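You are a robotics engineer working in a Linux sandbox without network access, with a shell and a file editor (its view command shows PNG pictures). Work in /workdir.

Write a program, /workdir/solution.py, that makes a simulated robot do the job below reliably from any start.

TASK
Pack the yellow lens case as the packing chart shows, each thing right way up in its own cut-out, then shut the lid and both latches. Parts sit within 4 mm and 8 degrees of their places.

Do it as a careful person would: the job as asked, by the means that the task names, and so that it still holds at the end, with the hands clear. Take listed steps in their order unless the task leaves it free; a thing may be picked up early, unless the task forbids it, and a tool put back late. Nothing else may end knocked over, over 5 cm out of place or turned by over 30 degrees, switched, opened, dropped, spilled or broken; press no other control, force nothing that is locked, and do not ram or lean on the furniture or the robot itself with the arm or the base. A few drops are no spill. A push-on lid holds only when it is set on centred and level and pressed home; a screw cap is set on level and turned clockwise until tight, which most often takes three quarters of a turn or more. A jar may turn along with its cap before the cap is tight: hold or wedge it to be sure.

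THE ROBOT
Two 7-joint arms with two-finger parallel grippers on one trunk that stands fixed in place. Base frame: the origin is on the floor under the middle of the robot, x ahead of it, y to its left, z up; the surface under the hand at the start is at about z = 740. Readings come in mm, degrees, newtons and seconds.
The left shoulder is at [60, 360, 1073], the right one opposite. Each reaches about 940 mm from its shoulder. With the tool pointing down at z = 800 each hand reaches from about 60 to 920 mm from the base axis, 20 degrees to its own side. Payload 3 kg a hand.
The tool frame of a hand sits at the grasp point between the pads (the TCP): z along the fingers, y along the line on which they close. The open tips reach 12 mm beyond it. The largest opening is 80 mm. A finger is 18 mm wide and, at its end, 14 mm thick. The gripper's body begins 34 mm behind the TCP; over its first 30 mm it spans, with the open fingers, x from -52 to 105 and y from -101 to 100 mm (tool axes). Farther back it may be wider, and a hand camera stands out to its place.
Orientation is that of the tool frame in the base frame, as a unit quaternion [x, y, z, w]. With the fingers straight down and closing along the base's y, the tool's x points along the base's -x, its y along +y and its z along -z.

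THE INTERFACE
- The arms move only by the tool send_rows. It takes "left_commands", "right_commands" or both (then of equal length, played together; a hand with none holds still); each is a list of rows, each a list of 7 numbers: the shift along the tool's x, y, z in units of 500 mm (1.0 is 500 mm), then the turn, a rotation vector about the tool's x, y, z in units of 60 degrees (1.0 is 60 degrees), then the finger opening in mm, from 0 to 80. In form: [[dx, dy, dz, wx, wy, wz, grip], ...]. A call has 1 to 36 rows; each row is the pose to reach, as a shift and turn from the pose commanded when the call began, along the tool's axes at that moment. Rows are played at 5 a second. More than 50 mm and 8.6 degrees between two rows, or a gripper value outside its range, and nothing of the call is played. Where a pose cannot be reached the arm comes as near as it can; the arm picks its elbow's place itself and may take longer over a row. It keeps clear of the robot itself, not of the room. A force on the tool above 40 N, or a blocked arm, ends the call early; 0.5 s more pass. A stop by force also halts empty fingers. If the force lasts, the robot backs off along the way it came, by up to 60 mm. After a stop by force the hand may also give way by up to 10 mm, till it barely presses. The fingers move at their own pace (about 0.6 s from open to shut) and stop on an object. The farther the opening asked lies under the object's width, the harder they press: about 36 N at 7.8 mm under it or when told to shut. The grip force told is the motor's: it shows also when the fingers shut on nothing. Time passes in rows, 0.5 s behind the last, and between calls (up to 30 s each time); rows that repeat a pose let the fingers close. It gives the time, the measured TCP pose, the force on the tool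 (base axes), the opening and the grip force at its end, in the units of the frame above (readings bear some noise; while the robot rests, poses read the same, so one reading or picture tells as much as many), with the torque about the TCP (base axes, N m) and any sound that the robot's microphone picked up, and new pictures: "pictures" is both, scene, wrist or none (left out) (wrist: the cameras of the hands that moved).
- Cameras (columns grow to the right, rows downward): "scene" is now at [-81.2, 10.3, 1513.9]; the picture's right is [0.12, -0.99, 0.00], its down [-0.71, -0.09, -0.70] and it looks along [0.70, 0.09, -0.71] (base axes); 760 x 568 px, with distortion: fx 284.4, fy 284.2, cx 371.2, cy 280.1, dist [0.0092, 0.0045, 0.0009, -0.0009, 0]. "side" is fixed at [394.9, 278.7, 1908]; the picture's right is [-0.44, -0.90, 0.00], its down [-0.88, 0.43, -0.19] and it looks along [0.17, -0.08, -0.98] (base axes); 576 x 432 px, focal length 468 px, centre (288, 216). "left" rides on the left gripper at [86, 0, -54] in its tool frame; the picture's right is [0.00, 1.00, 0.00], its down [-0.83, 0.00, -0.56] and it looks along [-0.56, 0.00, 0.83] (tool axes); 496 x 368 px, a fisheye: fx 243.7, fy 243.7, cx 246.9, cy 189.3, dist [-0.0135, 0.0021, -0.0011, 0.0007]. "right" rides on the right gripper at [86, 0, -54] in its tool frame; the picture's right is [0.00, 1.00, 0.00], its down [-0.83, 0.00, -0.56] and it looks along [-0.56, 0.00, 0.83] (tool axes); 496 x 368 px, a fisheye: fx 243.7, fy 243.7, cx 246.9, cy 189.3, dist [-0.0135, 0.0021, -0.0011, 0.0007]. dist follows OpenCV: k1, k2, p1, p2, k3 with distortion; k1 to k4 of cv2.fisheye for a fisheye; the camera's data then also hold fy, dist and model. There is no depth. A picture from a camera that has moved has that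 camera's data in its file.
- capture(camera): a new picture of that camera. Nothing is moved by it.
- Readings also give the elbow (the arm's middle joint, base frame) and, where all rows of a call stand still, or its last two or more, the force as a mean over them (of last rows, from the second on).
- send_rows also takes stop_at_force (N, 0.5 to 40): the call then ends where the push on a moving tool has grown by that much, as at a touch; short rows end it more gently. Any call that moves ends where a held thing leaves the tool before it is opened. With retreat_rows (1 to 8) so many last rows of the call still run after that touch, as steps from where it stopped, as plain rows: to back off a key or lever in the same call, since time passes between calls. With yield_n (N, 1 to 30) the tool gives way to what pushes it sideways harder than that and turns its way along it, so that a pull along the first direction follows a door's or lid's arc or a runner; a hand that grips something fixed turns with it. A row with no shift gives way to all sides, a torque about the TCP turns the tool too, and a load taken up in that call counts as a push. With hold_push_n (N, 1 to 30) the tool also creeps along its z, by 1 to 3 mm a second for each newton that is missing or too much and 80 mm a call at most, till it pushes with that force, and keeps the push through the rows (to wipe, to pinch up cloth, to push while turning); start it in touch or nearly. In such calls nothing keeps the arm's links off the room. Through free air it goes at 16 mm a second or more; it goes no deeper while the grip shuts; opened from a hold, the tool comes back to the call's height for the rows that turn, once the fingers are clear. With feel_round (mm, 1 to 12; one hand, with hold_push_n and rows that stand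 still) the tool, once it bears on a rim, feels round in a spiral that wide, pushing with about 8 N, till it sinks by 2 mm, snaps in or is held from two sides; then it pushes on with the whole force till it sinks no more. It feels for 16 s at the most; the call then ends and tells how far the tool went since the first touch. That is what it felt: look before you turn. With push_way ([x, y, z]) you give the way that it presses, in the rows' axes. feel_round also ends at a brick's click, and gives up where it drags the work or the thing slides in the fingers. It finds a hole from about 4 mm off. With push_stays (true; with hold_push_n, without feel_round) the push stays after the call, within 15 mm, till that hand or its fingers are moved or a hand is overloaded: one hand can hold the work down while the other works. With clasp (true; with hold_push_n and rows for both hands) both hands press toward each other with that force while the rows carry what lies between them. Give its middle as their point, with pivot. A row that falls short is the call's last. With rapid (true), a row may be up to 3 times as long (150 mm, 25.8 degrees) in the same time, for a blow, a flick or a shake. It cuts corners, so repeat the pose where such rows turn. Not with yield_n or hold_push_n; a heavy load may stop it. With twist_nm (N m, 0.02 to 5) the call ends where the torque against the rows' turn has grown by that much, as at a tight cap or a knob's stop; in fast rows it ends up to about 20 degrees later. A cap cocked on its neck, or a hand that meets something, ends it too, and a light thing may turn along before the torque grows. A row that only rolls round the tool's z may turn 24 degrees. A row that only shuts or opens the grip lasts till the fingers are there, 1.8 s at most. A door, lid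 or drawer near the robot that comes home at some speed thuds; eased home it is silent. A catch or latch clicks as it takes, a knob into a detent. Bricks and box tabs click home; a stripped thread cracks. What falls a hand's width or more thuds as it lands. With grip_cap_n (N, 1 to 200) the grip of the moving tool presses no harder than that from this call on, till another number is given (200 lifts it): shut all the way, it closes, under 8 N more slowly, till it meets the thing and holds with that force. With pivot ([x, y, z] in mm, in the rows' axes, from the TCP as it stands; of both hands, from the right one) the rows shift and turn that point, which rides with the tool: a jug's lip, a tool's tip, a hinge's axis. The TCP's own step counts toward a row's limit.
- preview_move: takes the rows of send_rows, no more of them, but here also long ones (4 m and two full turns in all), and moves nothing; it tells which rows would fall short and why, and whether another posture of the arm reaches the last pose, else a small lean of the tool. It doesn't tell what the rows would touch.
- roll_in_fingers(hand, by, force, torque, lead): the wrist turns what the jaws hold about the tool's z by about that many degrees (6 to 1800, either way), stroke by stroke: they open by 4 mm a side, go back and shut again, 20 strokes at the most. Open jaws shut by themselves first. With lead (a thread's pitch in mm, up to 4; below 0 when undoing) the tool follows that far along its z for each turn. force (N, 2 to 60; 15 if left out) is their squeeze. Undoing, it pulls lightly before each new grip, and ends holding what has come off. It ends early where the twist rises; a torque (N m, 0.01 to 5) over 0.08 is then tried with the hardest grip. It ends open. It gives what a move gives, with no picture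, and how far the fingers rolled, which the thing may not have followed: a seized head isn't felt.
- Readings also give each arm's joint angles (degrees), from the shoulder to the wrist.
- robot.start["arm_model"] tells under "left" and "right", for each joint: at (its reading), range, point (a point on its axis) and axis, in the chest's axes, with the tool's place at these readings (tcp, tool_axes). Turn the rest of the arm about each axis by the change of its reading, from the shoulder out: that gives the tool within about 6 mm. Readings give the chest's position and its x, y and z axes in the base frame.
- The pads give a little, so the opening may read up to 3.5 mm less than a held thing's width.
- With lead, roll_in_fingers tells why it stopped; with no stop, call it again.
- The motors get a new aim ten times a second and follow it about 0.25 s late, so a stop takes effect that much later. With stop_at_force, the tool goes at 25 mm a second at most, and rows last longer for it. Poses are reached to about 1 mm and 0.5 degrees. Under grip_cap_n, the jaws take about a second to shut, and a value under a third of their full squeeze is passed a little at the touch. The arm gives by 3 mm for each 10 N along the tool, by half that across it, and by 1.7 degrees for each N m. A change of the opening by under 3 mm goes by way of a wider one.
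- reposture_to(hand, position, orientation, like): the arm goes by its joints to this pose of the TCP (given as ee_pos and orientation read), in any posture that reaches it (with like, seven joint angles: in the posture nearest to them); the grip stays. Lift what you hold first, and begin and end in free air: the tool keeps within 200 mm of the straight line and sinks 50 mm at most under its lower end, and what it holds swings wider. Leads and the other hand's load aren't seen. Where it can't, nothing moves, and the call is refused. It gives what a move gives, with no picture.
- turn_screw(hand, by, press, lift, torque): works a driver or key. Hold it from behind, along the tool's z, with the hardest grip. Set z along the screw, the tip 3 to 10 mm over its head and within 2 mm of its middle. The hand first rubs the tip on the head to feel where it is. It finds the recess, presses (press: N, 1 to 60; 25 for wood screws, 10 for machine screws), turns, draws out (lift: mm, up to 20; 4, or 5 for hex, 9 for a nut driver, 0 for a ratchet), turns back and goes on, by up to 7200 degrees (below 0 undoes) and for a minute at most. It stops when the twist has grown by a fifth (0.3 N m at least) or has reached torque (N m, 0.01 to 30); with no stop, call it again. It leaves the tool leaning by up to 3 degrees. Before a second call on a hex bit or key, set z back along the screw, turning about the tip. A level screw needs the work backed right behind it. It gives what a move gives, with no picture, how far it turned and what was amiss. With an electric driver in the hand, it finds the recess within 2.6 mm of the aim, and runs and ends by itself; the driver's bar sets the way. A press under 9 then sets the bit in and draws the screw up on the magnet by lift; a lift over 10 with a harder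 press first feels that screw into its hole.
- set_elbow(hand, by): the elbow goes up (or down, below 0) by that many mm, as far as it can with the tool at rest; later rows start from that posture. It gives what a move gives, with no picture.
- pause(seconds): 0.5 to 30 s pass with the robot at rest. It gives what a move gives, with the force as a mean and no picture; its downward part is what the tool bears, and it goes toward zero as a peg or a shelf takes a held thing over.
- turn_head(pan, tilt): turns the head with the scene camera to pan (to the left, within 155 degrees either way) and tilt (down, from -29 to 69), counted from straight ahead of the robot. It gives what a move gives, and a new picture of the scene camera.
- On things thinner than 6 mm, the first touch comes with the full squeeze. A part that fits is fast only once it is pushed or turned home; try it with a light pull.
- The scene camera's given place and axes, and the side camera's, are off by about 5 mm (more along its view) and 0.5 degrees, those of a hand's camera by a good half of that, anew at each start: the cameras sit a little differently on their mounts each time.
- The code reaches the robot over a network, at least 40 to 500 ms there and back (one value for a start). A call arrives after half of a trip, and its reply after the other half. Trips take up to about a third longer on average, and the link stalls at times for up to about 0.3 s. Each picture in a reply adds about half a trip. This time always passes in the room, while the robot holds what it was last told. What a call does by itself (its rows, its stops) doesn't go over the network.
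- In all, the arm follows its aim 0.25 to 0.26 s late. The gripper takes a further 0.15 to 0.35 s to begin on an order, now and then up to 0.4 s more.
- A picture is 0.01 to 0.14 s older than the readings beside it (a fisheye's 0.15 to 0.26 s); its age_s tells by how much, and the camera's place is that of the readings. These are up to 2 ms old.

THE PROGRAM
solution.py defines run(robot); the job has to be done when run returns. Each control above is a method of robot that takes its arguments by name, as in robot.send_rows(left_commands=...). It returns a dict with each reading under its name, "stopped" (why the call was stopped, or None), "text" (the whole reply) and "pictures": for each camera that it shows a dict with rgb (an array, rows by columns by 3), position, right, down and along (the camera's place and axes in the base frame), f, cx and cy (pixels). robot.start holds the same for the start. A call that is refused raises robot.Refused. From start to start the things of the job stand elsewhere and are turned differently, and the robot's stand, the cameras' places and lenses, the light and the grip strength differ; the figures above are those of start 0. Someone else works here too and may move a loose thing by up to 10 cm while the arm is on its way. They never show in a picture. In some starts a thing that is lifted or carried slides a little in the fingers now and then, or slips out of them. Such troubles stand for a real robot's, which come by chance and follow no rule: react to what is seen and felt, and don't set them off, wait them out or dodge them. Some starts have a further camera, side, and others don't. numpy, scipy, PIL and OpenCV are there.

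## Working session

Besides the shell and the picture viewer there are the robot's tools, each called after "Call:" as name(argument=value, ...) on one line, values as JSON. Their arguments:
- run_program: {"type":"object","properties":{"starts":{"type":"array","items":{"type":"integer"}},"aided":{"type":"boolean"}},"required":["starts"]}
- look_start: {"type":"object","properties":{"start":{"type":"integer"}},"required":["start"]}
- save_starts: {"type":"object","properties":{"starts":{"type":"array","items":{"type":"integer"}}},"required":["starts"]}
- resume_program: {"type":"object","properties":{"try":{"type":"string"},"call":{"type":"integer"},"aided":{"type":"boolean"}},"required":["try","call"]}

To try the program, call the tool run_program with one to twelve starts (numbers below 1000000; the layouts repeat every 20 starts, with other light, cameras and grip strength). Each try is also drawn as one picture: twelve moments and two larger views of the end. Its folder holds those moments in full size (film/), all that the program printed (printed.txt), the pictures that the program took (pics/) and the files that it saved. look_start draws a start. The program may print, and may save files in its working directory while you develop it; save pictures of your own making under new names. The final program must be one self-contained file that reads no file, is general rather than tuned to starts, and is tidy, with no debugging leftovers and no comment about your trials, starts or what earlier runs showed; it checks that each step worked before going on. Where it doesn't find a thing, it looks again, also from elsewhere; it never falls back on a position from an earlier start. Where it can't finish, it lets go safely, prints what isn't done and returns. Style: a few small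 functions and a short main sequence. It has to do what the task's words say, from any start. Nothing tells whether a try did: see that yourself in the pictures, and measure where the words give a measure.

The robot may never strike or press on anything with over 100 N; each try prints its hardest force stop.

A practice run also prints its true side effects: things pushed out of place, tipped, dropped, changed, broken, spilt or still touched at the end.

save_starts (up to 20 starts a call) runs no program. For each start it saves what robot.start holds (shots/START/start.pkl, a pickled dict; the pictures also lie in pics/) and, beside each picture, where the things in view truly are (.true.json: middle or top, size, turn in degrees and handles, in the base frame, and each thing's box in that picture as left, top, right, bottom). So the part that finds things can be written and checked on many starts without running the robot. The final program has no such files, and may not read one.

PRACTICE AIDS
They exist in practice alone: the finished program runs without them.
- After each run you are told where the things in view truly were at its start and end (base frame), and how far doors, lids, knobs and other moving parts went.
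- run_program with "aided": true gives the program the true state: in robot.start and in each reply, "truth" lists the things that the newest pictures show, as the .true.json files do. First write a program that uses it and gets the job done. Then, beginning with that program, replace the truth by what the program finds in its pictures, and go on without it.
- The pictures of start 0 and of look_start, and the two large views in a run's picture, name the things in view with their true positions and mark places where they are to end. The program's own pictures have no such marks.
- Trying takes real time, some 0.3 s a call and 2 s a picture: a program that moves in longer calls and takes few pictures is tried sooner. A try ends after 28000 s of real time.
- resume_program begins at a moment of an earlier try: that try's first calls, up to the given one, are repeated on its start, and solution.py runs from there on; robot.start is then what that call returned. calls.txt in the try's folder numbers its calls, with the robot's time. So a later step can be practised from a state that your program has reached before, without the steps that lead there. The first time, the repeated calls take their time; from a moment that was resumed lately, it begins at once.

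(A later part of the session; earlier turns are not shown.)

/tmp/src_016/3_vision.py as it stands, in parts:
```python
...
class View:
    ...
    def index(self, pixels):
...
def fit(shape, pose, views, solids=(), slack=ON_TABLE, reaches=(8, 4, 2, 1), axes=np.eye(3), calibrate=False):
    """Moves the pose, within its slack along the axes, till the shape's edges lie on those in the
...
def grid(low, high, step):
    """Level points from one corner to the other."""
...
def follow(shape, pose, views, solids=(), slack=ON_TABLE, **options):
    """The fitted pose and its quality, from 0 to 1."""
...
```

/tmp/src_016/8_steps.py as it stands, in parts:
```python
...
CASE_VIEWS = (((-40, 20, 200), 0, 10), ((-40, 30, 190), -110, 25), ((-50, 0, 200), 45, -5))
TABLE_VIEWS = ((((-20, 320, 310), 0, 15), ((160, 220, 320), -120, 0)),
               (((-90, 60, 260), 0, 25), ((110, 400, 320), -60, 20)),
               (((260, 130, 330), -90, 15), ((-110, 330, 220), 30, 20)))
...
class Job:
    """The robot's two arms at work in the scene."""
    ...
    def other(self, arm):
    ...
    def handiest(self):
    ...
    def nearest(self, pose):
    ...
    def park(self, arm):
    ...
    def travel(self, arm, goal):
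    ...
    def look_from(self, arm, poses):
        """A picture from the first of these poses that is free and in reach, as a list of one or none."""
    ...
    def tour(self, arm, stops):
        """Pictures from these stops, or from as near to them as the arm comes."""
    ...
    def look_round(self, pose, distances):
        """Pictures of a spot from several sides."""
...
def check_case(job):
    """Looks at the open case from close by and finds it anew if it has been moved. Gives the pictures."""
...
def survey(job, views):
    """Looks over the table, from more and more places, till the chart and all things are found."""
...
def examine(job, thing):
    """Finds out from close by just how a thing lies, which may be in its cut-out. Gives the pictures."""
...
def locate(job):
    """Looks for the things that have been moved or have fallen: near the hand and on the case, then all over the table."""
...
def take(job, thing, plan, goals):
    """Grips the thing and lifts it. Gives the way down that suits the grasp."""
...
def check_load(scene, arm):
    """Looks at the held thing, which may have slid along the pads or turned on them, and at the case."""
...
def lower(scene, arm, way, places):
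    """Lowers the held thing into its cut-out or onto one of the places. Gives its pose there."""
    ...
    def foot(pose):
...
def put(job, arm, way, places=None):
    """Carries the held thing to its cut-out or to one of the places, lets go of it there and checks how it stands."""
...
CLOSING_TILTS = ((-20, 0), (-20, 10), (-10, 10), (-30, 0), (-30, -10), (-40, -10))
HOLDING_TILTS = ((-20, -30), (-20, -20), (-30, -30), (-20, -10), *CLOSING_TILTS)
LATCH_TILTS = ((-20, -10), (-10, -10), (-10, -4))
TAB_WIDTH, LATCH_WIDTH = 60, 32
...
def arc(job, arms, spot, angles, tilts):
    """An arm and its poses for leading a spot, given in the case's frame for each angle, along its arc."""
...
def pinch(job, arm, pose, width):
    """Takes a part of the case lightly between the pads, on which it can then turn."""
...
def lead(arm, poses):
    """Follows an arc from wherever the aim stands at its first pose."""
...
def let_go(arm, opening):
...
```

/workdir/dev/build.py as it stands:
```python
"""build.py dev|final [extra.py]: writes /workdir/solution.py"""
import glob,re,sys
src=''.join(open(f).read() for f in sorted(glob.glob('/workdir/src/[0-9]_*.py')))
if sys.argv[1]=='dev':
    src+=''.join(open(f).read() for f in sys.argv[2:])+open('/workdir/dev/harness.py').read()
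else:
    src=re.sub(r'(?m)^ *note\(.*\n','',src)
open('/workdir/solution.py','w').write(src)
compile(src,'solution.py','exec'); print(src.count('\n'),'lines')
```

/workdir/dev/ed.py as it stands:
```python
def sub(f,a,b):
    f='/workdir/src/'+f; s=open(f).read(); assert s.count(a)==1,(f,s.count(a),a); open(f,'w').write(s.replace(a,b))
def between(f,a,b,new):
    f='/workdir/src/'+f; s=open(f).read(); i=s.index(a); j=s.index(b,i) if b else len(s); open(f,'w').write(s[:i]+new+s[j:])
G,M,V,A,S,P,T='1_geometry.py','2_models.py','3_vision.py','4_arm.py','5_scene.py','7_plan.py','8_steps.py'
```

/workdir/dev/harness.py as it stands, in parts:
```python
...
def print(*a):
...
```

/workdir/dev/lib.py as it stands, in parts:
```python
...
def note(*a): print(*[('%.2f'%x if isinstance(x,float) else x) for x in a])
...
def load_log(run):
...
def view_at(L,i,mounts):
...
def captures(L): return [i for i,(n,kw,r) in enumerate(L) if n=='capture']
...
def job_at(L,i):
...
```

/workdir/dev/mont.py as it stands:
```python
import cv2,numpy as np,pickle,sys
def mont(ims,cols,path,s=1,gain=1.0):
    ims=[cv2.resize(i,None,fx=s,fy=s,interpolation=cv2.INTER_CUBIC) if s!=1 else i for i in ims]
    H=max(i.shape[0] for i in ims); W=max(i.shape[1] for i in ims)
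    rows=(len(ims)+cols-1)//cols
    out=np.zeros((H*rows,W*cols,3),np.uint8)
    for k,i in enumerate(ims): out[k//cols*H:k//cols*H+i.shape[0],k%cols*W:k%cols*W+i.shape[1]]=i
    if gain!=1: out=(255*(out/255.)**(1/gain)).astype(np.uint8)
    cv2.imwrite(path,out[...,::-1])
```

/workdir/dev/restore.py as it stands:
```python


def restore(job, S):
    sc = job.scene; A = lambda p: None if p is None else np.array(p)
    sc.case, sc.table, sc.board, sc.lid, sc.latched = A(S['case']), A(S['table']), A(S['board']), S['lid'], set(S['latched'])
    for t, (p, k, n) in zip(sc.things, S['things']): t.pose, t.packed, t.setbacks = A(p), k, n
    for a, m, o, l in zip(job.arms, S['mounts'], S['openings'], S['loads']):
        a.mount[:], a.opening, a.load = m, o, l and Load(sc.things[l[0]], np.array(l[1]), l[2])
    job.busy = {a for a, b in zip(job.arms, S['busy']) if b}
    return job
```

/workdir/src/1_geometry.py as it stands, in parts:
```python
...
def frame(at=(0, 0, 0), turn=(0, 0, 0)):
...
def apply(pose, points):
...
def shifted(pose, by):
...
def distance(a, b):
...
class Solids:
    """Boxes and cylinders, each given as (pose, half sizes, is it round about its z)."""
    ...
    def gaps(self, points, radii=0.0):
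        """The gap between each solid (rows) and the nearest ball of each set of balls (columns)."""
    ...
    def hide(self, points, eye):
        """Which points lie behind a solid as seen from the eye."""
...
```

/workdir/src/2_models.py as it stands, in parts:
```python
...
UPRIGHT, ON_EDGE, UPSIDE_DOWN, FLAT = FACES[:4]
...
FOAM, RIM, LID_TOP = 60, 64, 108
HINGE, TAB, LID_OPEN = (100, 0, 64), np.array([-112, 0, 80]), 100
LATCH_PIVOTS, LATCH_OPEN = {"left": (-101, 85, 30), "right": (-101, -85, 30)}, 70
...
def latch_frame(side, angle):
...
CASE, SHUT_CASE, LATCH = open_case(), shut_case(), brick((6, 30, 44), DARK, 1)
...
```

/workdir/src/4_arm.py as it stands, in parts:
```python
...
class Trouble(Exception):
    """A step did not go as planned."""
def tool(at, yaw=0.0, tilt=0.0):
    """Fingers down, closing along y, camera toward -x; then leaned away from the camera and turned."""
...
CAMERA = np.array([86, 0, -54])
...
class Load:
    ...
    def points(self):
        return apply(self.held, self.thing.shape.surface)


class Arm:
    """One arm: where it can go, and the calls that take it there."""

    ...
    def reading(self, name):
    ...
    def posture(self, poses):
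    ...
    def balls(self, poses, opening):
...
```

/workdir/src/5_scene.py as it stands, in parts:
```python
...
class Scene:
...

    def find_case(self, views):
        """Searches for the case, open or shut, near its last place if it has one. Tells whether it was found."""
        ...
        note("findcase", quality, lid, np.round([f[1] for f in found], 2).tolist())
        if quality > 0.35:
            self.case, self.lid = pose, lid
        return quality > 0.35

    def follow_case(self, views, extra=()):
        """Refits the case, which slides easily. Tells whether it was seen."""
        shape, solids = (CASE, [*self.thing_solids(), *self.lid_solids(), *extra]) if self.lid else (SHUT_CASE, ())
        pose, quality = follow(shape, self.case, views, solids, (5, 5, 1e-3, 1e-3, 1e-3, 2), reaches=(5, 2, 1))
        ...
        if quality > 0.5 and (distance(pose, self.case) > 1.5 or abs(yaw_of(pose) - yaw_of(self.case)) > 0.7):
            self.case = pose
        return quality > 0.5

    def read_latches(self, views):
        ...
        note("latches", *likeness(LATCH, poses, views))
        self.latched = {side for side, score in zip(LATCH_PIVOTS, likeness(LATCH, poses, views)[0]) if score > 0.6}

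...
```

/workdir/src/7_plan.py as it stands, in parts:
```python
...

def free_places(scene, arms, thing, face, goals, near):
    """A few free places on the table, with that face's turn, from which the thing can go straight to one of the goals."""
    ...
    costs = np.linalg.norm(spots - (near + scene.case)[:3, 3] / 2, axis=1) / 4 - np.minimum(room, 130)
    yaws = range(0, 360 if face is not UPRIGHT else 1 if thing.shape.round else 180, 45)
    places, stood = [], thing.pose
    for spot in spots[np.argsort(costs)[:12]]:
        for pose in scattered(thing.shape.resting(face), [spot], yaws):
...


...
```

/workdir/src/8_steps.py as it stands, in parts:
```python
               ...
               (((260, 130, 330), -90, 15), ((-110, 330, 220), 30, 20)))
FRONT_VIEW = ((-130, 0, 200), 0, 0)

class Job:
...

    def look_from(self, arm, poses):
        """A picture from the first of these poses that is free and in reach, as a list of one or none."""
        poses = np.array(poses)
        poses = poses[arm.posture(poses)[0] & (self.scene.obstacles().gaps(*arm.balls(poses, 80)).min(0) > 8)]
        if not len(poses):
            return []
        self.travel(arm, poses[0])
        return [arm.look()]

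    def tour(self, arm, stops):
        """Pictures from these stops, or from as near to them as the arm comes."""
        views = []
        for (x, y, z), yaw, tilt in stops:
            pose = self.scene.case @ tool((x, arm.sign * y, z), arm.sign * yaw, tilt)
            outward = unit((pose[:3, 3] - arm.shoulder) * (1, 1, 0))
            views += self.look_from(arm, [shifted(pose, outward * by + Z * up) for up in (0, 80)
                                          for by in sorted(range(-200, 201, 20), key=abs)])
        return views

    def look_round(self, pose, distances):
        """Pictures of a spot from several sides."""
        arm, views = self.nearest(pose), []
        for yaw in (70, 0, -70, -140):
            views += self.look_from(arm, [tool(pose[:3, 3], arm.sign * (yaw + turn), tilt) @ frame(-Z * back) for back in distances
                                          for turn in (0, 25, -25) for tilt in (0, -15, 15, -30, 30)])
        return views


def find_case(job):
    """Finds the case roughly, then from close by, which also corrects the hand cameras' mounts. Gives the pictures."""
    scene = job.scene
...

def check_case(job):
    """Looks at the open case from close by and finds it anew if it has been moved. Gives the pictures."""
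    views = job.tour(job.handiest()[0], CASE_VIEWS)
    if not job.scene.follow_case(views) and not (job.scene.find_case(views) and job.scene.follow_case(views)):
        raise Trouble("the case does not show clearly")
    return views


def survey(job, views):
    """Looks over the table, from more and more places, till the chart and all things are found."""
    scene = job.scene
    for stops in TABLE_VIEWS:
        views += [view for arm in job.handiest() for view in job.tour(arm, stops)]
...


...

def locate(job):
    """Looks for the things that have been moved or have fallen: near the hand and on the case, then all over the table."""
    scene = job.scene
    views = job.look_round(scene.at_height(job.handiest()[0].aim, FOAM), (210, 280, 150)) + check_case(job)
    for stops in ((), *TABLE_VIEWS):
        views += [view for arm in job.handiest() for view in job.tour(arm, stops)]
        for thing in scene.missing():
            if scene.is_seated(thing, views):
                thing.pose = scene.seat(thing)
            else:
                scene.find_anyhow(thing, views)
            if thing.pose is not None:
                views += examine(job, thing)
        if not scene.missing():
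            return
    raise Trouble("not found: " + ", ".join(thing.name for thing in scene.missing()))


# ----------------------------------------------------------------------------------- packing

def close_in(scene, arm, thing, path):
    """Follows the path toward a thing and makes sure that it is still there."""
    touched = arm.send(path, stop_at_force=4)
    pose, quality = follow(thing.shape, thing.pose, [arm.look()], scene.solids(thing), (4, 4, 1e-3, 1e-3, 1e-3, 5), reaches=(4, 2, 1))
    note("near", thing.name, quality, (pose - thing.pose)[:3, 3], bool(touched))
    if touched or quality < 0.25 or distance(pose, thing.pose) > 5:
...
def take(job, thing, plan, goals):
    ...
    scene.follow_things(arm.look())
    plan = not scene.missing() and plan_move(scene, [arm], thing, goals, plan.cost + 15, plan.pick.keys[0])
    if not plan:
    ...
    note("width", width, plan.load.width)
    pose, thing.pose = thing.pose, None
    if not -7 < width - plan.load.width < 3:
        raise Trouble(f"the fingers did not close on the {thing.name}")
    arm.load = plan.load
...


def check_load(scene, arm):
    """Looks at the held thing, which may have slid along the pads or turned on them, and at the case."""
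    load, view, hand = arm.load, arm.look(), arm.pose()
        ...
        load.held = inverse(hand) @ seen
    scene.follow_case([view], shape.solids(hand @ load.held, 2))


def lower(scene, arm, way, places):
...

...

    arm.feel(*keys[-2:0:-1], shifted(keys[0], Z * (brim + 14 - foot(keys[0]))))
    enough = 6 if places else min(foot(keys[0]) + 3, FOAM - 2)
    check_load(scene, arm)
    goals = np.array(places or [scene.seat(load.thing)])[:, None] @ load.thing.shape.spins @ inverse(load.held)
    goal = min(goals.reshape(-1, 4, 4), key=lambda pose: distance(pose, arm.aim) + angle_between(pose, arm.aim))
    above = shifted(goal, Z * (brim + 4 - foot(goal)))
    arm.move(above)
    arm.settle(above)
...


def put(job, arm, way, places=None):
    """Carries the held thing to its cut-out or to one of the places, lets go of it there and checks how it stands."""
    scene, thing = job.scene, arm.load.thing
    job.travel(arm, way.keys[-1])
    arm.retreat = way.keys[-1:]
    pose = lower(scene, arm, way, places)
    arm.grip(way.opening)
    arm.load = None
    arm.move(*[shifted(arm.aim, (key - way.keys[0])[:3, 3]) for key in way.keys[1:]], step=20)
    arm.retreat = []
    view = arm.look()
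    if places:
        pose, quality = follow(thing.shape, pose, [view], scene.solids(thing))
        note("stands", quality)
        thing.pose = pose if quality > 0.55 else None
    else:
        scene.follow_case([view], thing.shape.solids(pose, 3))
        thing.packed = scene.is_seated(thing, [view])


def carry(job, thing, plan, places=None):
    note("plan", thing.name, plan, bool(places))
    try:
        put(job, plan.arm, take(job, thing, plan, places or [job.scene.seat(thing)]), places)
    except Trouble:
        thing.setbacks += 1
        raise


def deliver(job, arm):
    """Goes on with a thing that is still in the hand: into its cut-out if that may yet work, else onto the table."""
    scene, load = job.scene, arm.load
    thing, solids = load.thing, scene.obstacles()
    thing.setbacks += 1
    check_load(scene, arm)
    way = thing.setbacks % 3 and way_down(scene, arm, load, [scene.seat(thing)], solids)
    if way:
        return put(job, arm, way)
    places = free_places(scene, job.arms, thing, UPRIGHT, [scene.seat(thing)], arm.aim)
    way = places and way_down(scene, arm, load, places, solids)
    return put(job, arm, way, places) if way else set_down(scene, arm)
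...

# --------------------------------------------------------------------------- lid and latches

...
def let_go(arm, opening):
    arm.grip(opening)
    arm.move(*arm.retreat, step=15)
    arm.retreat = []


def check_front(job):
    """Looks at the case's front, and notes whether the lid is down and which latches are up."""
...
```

```bash
cd /workdir; cat > /tmp/e2.py <<'EOF'
exec(open('/workdir/dev/ed.py').read())
sub(A,'''        return apply(self.held, self.thing.shape.surface)
''','''        return apply(self.held, self.thing.shape.surface)

    def solids(self, hand):
        return self.thing.shape.solids(hand @ self.held, 2)
''')
sub(S,'def follow_case(self, views, extra=()):\n        """Refits the case, which slides easily. Tells whether it was seen."""','def follow_case(self, views):\n        """Refits the case, which slides easily. Gives the quality of the fit."""')
sub(S,'(CASE, [*self.thing_solids(), *self.lid_solids(), *extra]) if self.lid','(CASE, self.thing_solids() + self.lid_solids()) if self.lid')
sub(S,'''            self.case = pose
        return quality > 0.5
''','''            self.case = pose
        return quality
''')
between(P,'def free_places','    yaws = range(0, 360 if face','''def free_spots(scene, thing, near):
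    """Spots on the table with room round them, best first."""
    spots = apply(scene.table, grid((-140, -400, 0), (60, 400), 40))
    room = Solids(scene.solids(thing)).gaps((spots + 55 * Z)[:, None] + np.array([0 * Z, -30 * Z])).min(0)
    return spots[np.argsort(np.linalg.norm(spots - (near + scene.case)[:3, 3] / 2, axis=1) / 4 - np.minimum(room, 130))]


def free_places(scene, arms, thing, face, goals, near):
    """A few free places on the table, with that face's turn, from which the thing can go straight to one of the goals."""
''')
sub(P,'for spot in spots[np.argsort(costs)[:12]]:','for spot in free_spots(scene, thing, near)[:12]:')

sub(T,'FRONT_VIEW = ((-130, 0, 200), 0, 0)','FRONT_VIEWS = (((-130, 0, 200), 0, 0),)')
between(T,'    def look_from','    def tour','''    def look_from(self, arm, poses):
        """A picture from the first of these poses that is free and in reach, as a list of one or none."""
        solids = self.scene.obstacles()
        for opening in (arm.reading("grip_width"), 80):
            poses = poses[arm.posture(poses)[0] & (solids.gaps(*arm.balls(poses, opening)).min(0) > 8)] if len(poses) else poses
        if not len(poses):
            return []
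        self.travel(arm, poses[0])
        if not arm.load and arm.opening < 45:
            arm.grip(80)
        view = arm.look()
        view.blinds += arm.load.solids(arm.pose()) if arm.load else []
        return [view]

''')
sub(T,'''            views += self.look_from(arm, [shifted(pose, outward * by + Z * up) for up in (0, 80)
                                          for by in sorted(range(-200, 201, 20), key=abs)])''','''            views += self.look_from(arm, np.array([shifted(pose, outward * by + Z * up) for up in (0, 80)
                                                   for by in sorted(range(-200, 201, 20), key=abs)]))''')
between(T,'    def look_round','def find_case','''    def look_round(self, pose, distances):
        """Pictures of a spot from those sides from which nothing hides it."""
        arm, views = self.nearest(pose), []
        for yaw in (70, 0, -70, -140):
            poses = np.array([tool(pose[:3, 3], arm.sign * (yaw + turn), tilt) @ frame(-Z * back) for back in distances
                              for turn in (0, 25, -25) for tilt in (0, -15, 15, -30, 30)])
            views += self.look_from(arm, poses[~Solids(self.scene.solids()).hide(apply(poses, CAMERA[None])[:, 0], pose[:3, 3])])
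        return views


''')
between(T,'def check_case','def survey','''def check_case(job):
    """Looks at the case from close by, and finds it anew if it has been moved or its lid has swung. Gives the pictures."""
    scene = job.scene
    views = job.tour(job.handiest()[0], CASE_VIEWS if scene.lid else FRONT_VIEWS)
    if scene.follow_case(views) < 0.5:
        views += job.tour(job.handiest()[0], FRONT_VIEWS if scene.lid else CASE_VIEWS)
        if not scene.find_case(views) or scene.follow_case(views) < 0.45:
            raise Trouble("the case does not show clearly")
    return views


''')
between(T,'def locate','# ----------------------------------------------------------------------------------- packing','''def locate(job):
    """Looks for the things that have been moved or have fallen: where they were lost, on the case, then all over
    the table. What is not found is put off till the other things are out of the way."""
    scene = job.scene
    spots = [thing.lost_at for thing in scene.missing() if thing.lost_at is not None]
    views = (job.look_round(scene.at_height(spots[0], 30), (240, 310, 180)) if spots else []) + check_case(job)
    for stops in ((), *TABLE_VIEWS):
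        if not scene.missing() or not scene.lid:
            return
        views += [view for arm in job.handiest() for view in job.tour(arm, stops)]
        for thing in scene.missing():
            if scene.is_seated(thing, views):
                thing.pose = scene.seat(thing)
            else:
                scene.find_anyhow(thing, views)
            if thing.pose is not None:
                views += examine(job, thing)
    lost = scene.missing()
    for thing in lost:
        thing.put_off = True
    if lost:
        raise Trouble("not found: " + ", ".join(thing.name for thing in lost))


''')
sub(T,'plan_move(scene, [arm], thing, goals, plan.cost + 15','plan_move(scene, thing, goals, [arm], plan.cost + 15')
sub(T,'    pose, thing.pose = thing.pose, None\n','    pose = thing.pose\n    thing.lose()\n')
sub(T,'''    """Looks at the held thing, which may have slid along the pads or turned on them, and at the case."""''','''    """Looks at the held thing, which may have slid along the pads or turned on them. Tells whether the case shows in its place."""''')
sub(T,'''    scene.follow_case([view], shape.solids(hand @ load.held, 2))
''','''    view.blinds += load.solids(hand)
    return scene.follow_case([view]) > 0.3
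''')
sub(T,'''    arm.feel(*keys[-2:0:-1], shifted(keys[0], Z * (brim + 14 - foot(keys[0]))))
    enough = 6 if places else min(foot(keys[0]) + 3, FOAM - 2)
    check_load(scene, arm)
''','''    enough = 6 if places else min(foot(keys[0]) + 3, FOAM - 2)
    if arm.feel(*keys[-2:0:-1], shifted(keys[0], Z * (brim + 14 - foot(keys[0])))):
        raise Trouble(f"the {load.thing.name} did not come down freely")
    if not check_load(scene, arm) and not places:
        raise Trouble("the case is not where it was")
''')
between(T,'def put(','# --------------------------------------------------------------------------- lid and latches','''def put(job, arm, way, places=None):
    """Carries the held thing to its cut-out or to one of the places, lets go of it there and checks how it stands."""
    scene, thing = job.scene, arm.load.thing
    job.travel(arm, way.keys[-1])
    arm.retreat = way.keys[-1:]
    pose = lower(scene, arm, way, places)
    arm.grip(way.opening)
    arm.load, thing.lost_at = None, pose
    arm.move(*[shifted(arm.aim, (key - way.keys[0])[:3, 3]) for key in way.keys[1:]], step=20)
    arm.retreat = []
    view = arm.look()
    if places:
        pose, quality = follow(thing.shape, pose, [view], scene.solids(thing))
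        note("stands", quality)
        thing.pose = pose if quality > 0.55 else None
    else:
        view.blinds += thing.shape.solids(pose, 3)
        scene.follow_case([view])
        del view.blinds[-len(thing.shape.parts):]
        thing.packed = scene.is_seated(thing, [view])


def carry(job, thing, places, plan):
    """Takes the thing to one of the places or, with none, to its cut-out."""
    note("plan", thing.name, plan, bool(places))
    try:
        put(job, plan.arm, take(job, thing, plan, places or [job.scene.seat(thing)]), places)
    except Trouble:
        thing.setbacks += 1
        raise


def deliver(job, arm):
    """Goes on with a thing that is still in the hand: into its cut-out if that may yet work, else onto the table."""
    scene, load, thing = job.scene, arm.load, arm.load.thing
    thing.setbacks += 1
    check_load(scene, arm)
    check_case(job)
    way = thing.setbacks % 3 and way_down(scene, arm, load, [scene.seat(thing)], scene.obstacles())
    if way:
        return put(job, arm, way)
    places = free_places(scene, job.arms, thing, UPRIGHT, [scene.seat(thing)], arm.aim)
    way = places and way_down(scene, arm, load, places, scene.obstacles())
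    return put(job, arm, way, places) if way else set_down(job, arm)


def set_down(job, arm):
    """Lowers the held thing onto a free spot of the table, whichever way up it is, and lets go."""
    scene, thing = job.scene, arm.load.thing
    poses = np.array([shifted(arm.aim, spot + 180 * Z - arm.aim[:3, 3]) for spot in free_spots(scene, thing, arm.aim)[:40]])
    above = poses[arm.posture(poses)[0].argmax()]
    job.travel(arm, above)
    arm.retreat = [above]
    arm.feel(scene.at_height(above, 0))
    thing.lost_at = arm.aim
    let_go(arm, min(80, arm.load.width + 12))


def drag(job, thing, plan):
    """Presses lightly on a thing that is too hemmed in to be gripped, and draws it out."""
    arm, keys = plan
    note("drag", thing.name, (keys[2] - keys[1])[:3, 3])
    job.travel(arm, keys[0])
    arm.grip(0)
    arm.retreat = keys[:1]
    thing.lose(keys[2])
    if arm.feel(shifted(keys[1], -5 * Z), force=2):
        arm.send(arm.line([arm.aim, shifted(arm.aim, (keys[2] - keys[1])[:3, 3])], 5)[1:], hold_push_n=4)
    arm.move(job.scene.at_height(arm.aim, HOVER + 30), step=20)
    arm.retreat = []


def with_lid_ajar(job, thing, planner, step):
    """One hand holds the lid ajar while the other one takes a step behind it. Tells whether there is a way."""
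    scene, first = job.scene, job.nearest(thing.pose)
    for (angle, limit), worker in itertools.product(((40, 15), (26, 20), (14, 60)), (first, job.other(first))):
        holder, poses = arc(job, [job.other(worker)], tab_at, range(LID_OPEN, angle - 1, -2), HOLDING_TILTS)
        if holder:
            scene.lid, scene.holder = angle, holder.solids(poses[-1])
            plan = planner([worker], limit)
            scene.lid, scene.holder = LID_OPEN, []
            if plan:
                break
    else:
        return False
    pinch(job, holder, poses[0], TAB_WIDTH)
    try:
        lead(holder, poses)
        scene.lid, scene.holder = angle, holder.solids(poses[-1])
        step(plan)
    finally:
        back_off(worker)
        job.park(worker)
        scene.lid, scene.holder = LID_OPEN, []
        lead(holder, poses[np.argmin([distance(pose, holder.aim) for pose in poses])::-1])
        let_go(holder, 80)
    check_case(job)
    return True


def attempt(job, thing, planner, step):
    """Takes the step if the planner finds a way, if need be with the lid ajar. Tells whether it did."""
    plan = planner(job.arms)
    if plan:
        step(plan)
    return bool(plan) or (thing.pose - job.scene.case)[0, 3] > 50 and with_lid_ajar(job, thing, planner, step)


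def restand(job, thing):
    """Brings a thing to a free place: upright, or else as few quarter turns from it as can be. Tells whether there is a way."""
    scene, goals = job.scene, []
    for face in (UPRIGHT, ON_EDGE, FLAT, UPSIDE_DOWN)[:1 if thing.pose[2, 2] > 0.9 else 4]:
        places = free_places(scene, job.arms, thing, face, goals or [scene.seat(thing)], thing.pose)
        if places and attempt(job, thing, partial(plan_move, scene, thing, places), partial(carry, job, thing, places)):
            return True
        goals += places
    return False


def pack_next(job):
    """Packs the first thing that can go straight in; else brings one to a place from which it can.
    Whatever has fallen onto the case comes first."""
    scene, things = job.scene, sorted(job.scene.found(), key=lambda thing: thing.setbacks // 3)
    for group in ([thing for thing in things if scene.height(thing.pose) > 50], things):
        for limit, thing in itertools.product((25, 40), group):
            plan = plan_move(scene, thing, [scene.seat(thing)], job.arms, limit)
            if plan:
                return carry(job, thing, None, plan)
        if any(restand(job, thing) for thing in group):
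            return None
    if not any(attempt(job, thing, partial(plan_drag, scene, thing), partial(drag, job, thing)) for thing in things):
        for thing in things:
            thing.lose()
            thing.setbacks += 1
        raise Trouble("no way to take: " + ", ".join(thing.name for thing in things))


def pack(job):
    """Takes the next step in packing. Tells whether all things have been seen in their cut-outs."""
    scene, carriers = job.scene, [arm for arm in job.arms if arm.load]
    if carriers:
        deliver(job, carriers[0])
    elif not scene.lid:
        check_case(job)
        swing_lid(job, LID_OPEN)
    elif scene.missing():
        locate(job)
    elif scene.found():
        pack_next(job)
    else:
        views = check_case(job)
        for thing in scene.things:
            thing.put_off = False
            if thing.packed and scene.lid and not scene.is_seated(thing, views):
                thing.lose(scene.seat(thing))
        return not scene.loose()
    return False


''')
sub(T,'''    arm.grip(opening)
    arm.move(*arm.retreat, step=15)''','''    arm.grip(opening)
    arm.load = None
    arm.move(*arm.retreat, step=15)''')
between(T,'def check_front',None,'''def swing_lid(job, end):
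    """Leads the lid by its tab to one end of its way, unless it is there."""
    if job.scene.lid != end:
        angles = [*range(LID_OPEN, 5, -2), *range(5, -1, -1)]
        arm, poses = arc(job, job.handiest(), tab_at, angles, CLOSING_TILTS)
        poses = poses[::-1] if end else poses
        pinch(job, arm, poses[0], TAB_WIDTH)
        lead(arm, poses)
        job.scene.lid = end
        let_go(arm, 80)


def shut_latch(job, side):
    """Leads a latch up till it takes."""
    arm, poses = arc(job, job.handiest(), lambda angle: apply(latch_frame(side, angle), np.array([-6, 0, 52])),
                     range(LATCH_OPEN, 1, -4), LATCH_TILTS)
    pinch(job, arm, poses[0], LATCH_WIDTH)
    lead(arm, poses)
    job.scene.latched.add(side)
    let_go(arm, 44)


def shut(job):
    """Takes the next step in shutting the case. Tells whether the lid has been seen down with both latches up."""
    scene, views = job.scene, check_case(job)
    if scene.lid:
        swing_lid(job, 0)
        return False
    scene.read_latches(views)
    still_open = [side for side in LATCH_PIVOTS if side not in scene.latched]
    if still_open:
        shut_latch(job, still_open[0])
    return not still_open


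# -------------------------------------------------------------------------------------- main

def back_off(arm):
    """Ends a step that went wrong: draws the hand back, with the thing in it if it still has one."""
    if arm.load and not arm.holds():
        arm.load.thing.lost_at, arm.load = arm.pose(), None
    if arm.opening == 0 and not arm.load:
        arm.grip(min(80, arm.reading("grip_width") + 12))
    if arm.retreat:
        arm.send(arm.line([arm.aim, *arm.retreat], 15)[1:])
    arm.retreat = []


def repeat(job, step, patience):
    """Repeats a step till it tells that its work is done. Gives up when the same trouble comes up too often."""
    troubles = []
    for _ in range(25 * patience):
        try:
            if step(job):
                return True
        except (Trouble, job.robot.Refused) as trouble:
            print(f"Setback: {trouble}.")
            troubles.append(str(trouble))
            for arm in job.arms:
                back_off(arm)
            if troubles.count(troubles[-1]) > patience or len(troubles) > 6 * patience:
                break
    return False


def look_about(job):
    survey(job, find_case(job))
    return True


def clear_hands(job):
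    for arm in job.handiest() if job.scene.table is not None else ():
        if arm.load:
            set_down(job, arm)
        job.park(arm)
    return True


def run(robot):
    job = Job(robot)
    done = repeat(job, look_about, 1) and repeat(job, pack, 4) and repeat(job, shut, 2)
    repeat(job, clear_hands, 2)
    if done:
        print("The case is packed, and its lid and both latches are shut.")
    else:
        print("Not done:", *[f"packing the {thing.name};" for thing in job.scene.loose()],
              "shutting the lid and the latches." if job.scene.lid else "shutting both latches.")
''')
EOF
python3 /tmp/e2.py; python3 dev/build.py dev
```

```text
1657 lines
```

```bash
cd /workdir; cat > /tmp/e3.py <<'EOF'
exec(open('/workdir/dev/ed.py').read())
sub(T,'''        view.blinds += thing.shape.solids(pose, 3)
        scene.follow_case([view])
        del view.blinds[-len(thing.shape.parts):]
''','''        thing.packed = True
        scene.follow_case([view])
''')
EOF
python3 /tmp/e3.py
cat > /tmp/t30.py <<'EOF'
exec(open('/workdir/dev/lib.py').read())
L=load_log('016_start59'); c=[i for i in captures(L) if 320<i<345]; print(c)
job=job_at(L,c[0]); m={a.side:a.mount for a in job.arms}; sc=job.scene
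vs=[view_at(L,i,m) for i in c[1:4]]
t=time.time(); print(sc.follow_case(vs)); old=sc.case; print(sc.find_case(vs),sc.lid,(sc.case-old)[:3,3],time.time()-t); print(sc.follow_case(vs),(sc.case-old)[:3,3])
for run in ('016_start52','016_start47','016_start40'):
    L=load_log(run); c=captures(L)[-6:]
    job=job_at(L,c[0]); m={a.side:a.mount for a in job.arms}; sc=job.scene; old=sc.case
    vs=[view_at(L,i,m) for i in c[:3]]
    print(run,sc.find_case(vs),sc.lid,(sc.case-old)[:3,3]); sc.read_latches(vs); sc.case=old; sc.lid=0
    for i in c[3:]:
        v=[view_at(L,i,m)]; sc.follow_case(v); sc.read_latches(v); print(sc.latched); sc.case=old
    sc.lid=0; print('open believed shut'); sc.follow_case(vs)
    sc.case=shifted(old,(50,-40,0)); print(sc.find_case(v),sc.lid,(sc.case-old)[:3,3]);  sc.follow_case(v)
EOF
python3 /tmp/t30.py
```

```text
[322, 324, 327, 330, 333, 335, 337, 339, 341, 344]
case 0.01 [1.28 6.13 0.  ] [-0.   -0.   -0.62]
0.012105604399535742
findcase 0.74 0 [0.04, 0.74]
True 0 [ 0.74 -1.01 -0.  ] 1.254573106765747
case 0.75 [0.02 0.01 0.  ] [ 0.   -0.    0.04]
0.7502271322423391 [ 0.74 -1.01 -0.  ]
findcase 0.41 100 [0.41, 0.05]
016_start52 True 100 [-0.35 -0.27  0.  ]
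latches [0.48 0.68] [0.32 0.38]
case 0.81 [1.24 1.08 0.  ] [-0.   -0.   -0.43]
latches [0.01 0.01] [0.1 0.1]
set()
case 0.79 [ 0.19  0.66 -0.  ] [-0.   -0.   -0.04]
latches [0.67 0.01] [0.15 0.1 ]
{'left'}
case 0.69 [0.32 0.26 0.  ] [-0.   -0.   -0.21]
latches [0.68 0.7 ] [0.15 0.16]
{'right', 'left'}
open believed shut
case 0.07 [ 0.35  1.13 -0.  ] [-0.   -0.    0.66]
findcase 0.69 0 [0.09, 0.69]
True 0 [0.37 0.38 0.  ]
case 0.69 [-0.02 -0.1   0.  ] [-0.    0.   -0.19]
findcase 0.41 100 [0.41, 0.04]
016_start47 True 100 [-0.   -0.13  0.  ]
latches [0.47 0.68] [0.34 0.38]
case 0.82 [ 1.03 -0.25 -0.  ] [-0.    0.   -0.26]
latches [0.01 0.01] [0.1 0.1]
set()
case 0.77 [ 0.69 -0.93  0.  ] [-0.    0.    0.62]
latches [0.67 0.01] [0.15 0.1 ]
{'left'}
case 0.73 [ 0.21 -0.61  0.  ] [-0.    0.   -0.09]
latches [0.69 0.66] [0.16 0.15]
{'right', 'left'}
open believed shut
case 0.08 [ 0.5  1.9 -0. ] [-0.    0.   -0.19]
findcase 0.68 0 [0.09, 0.68]
True 0 [-0.02 -1.14  0.  ]
case 0.73 [0.05 0.15 0.  ] [-0.    0.    0.02]
findcase 0.41 100 [0.41, 0.03]
016_start40 True 100 [-0.27  0.01 -0.  ]
latches [0.46 0.69] [0.34 0.38]
case 0.80 [ 1.48  0.88 -0.  ] [ 0.    0.   -0.23]
latches [0.01 0.01] [0.1 0.1]
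set()
case 0.76 [0.61 1.07 0.  ] [0.   0.   0.09]
latches [0.72 0.01] [0.16 0.1 ]
{'left'}
case 0.73 [1.06 1.27 0.  ] [ 0.   -0.   -0.34]
latches [0.71 0.68] [0.16 0.15]
{'right', 'left'}
open believed shut
case 0.05 [ 0.5   0.44 -0.  ] [-0.  -0.   0.1]
findcase 0.68 0 [0.1, 0.68]
True 0 [1.1  1.26 0.  ]
case 0.73 [ 0.04 -0.02  0.  ] [ 0.   0.  -0.4]
```

```bash
cd /workdir; cat > /tmp/e4.py <<'EOF'
exec(open('/workdir/dev/ed.py').read())
sub(S,'if score > 0.6}','if score > 0.35}')
sub(S,'''        if quality > 0.35:
            self.case, self.lid = pose, lid
        return quality > 0.35
''','''        if quality < (0.35 if first else 0.2):
            return False
        self.case, self.lid = pose, lid
        return True
''')
sub(T,'''        if not scene.find_case(views) or scene.follow_case(views) < 0.45:
''','''        before = scene.case, scene.lid
        if not scene.find_case(views) or scene.follow_case(views) < 0.45:
            scene.case, scene.lid = before
''')
EOF
python3 /tmp/e4.py
cat > dev/drop.py <<'EOF'


# ---- practice: let go of some things on the way, to exercise the recovery
_put, _DROP = put, {}
_WEIGHTS = [3, 2, 2, 2, 4, 1, 1, .5, .5, 1.5]
_COUNT = 4
def put(job, arm, way, places=None):
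    scene = job.scene
    if not _DROP:
        rng = _DROP['rng'] = np.random.default_rng(int(job.robot.start['pictures']['scene']['rgb'].sum()))
        _DROP['todo'] = set(rng.choice(10, _COUNT, replace=False, p=np.array(_WEIGHTS) / sum(_WEIGHTS)).tolist())
    rng, k = _DROP['rng'], scene.things.index(arm.load.thing)
    if k in _DROP['todo']:
        _DROP['todo'].discard(k)
        if not scene.holder:
            job.park(job.other(arm))
        path = arm.line([arm.aim, *route(scene, arm, way.keys[-1], scene.obstacles())], 10)
        at = path[int(np.clip(rng.uniform(-.15, 1.1), 0, .999) * len(path))]
        poses = np.array([shifted(at, (*rng.normal(0, 18, 2), rng.uniform(0, 25))) @ frame(turn=(rng.normal(0, 8), rng.normal(0, 20), 0)) for _ in range(40)] + [at])
        sol = scene.obstacles()
        ok = arm.posture(poses)[0] & (sol.gaps(*arm.balls(poses, 80)).min(0) > 10) & (sol.gaps(apply(poses, arm.load.points())).min(0) > 10)
        ok[-1] = True
        job.travel(arm, poses[ok.argmax()])
        note('DROP', arm.load.thing.name, (arm.aim - scene.case)[:3, 3])
        arm.grip(min(80, arm.load.width + 8)); arm.grip(0)
        raise Trouble('practice drop ' + str(k))
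    return _put(job, arm, way, places)
EOF
python3 dev/build.py dev dev/drop.py
```

```text
1686 lines
```

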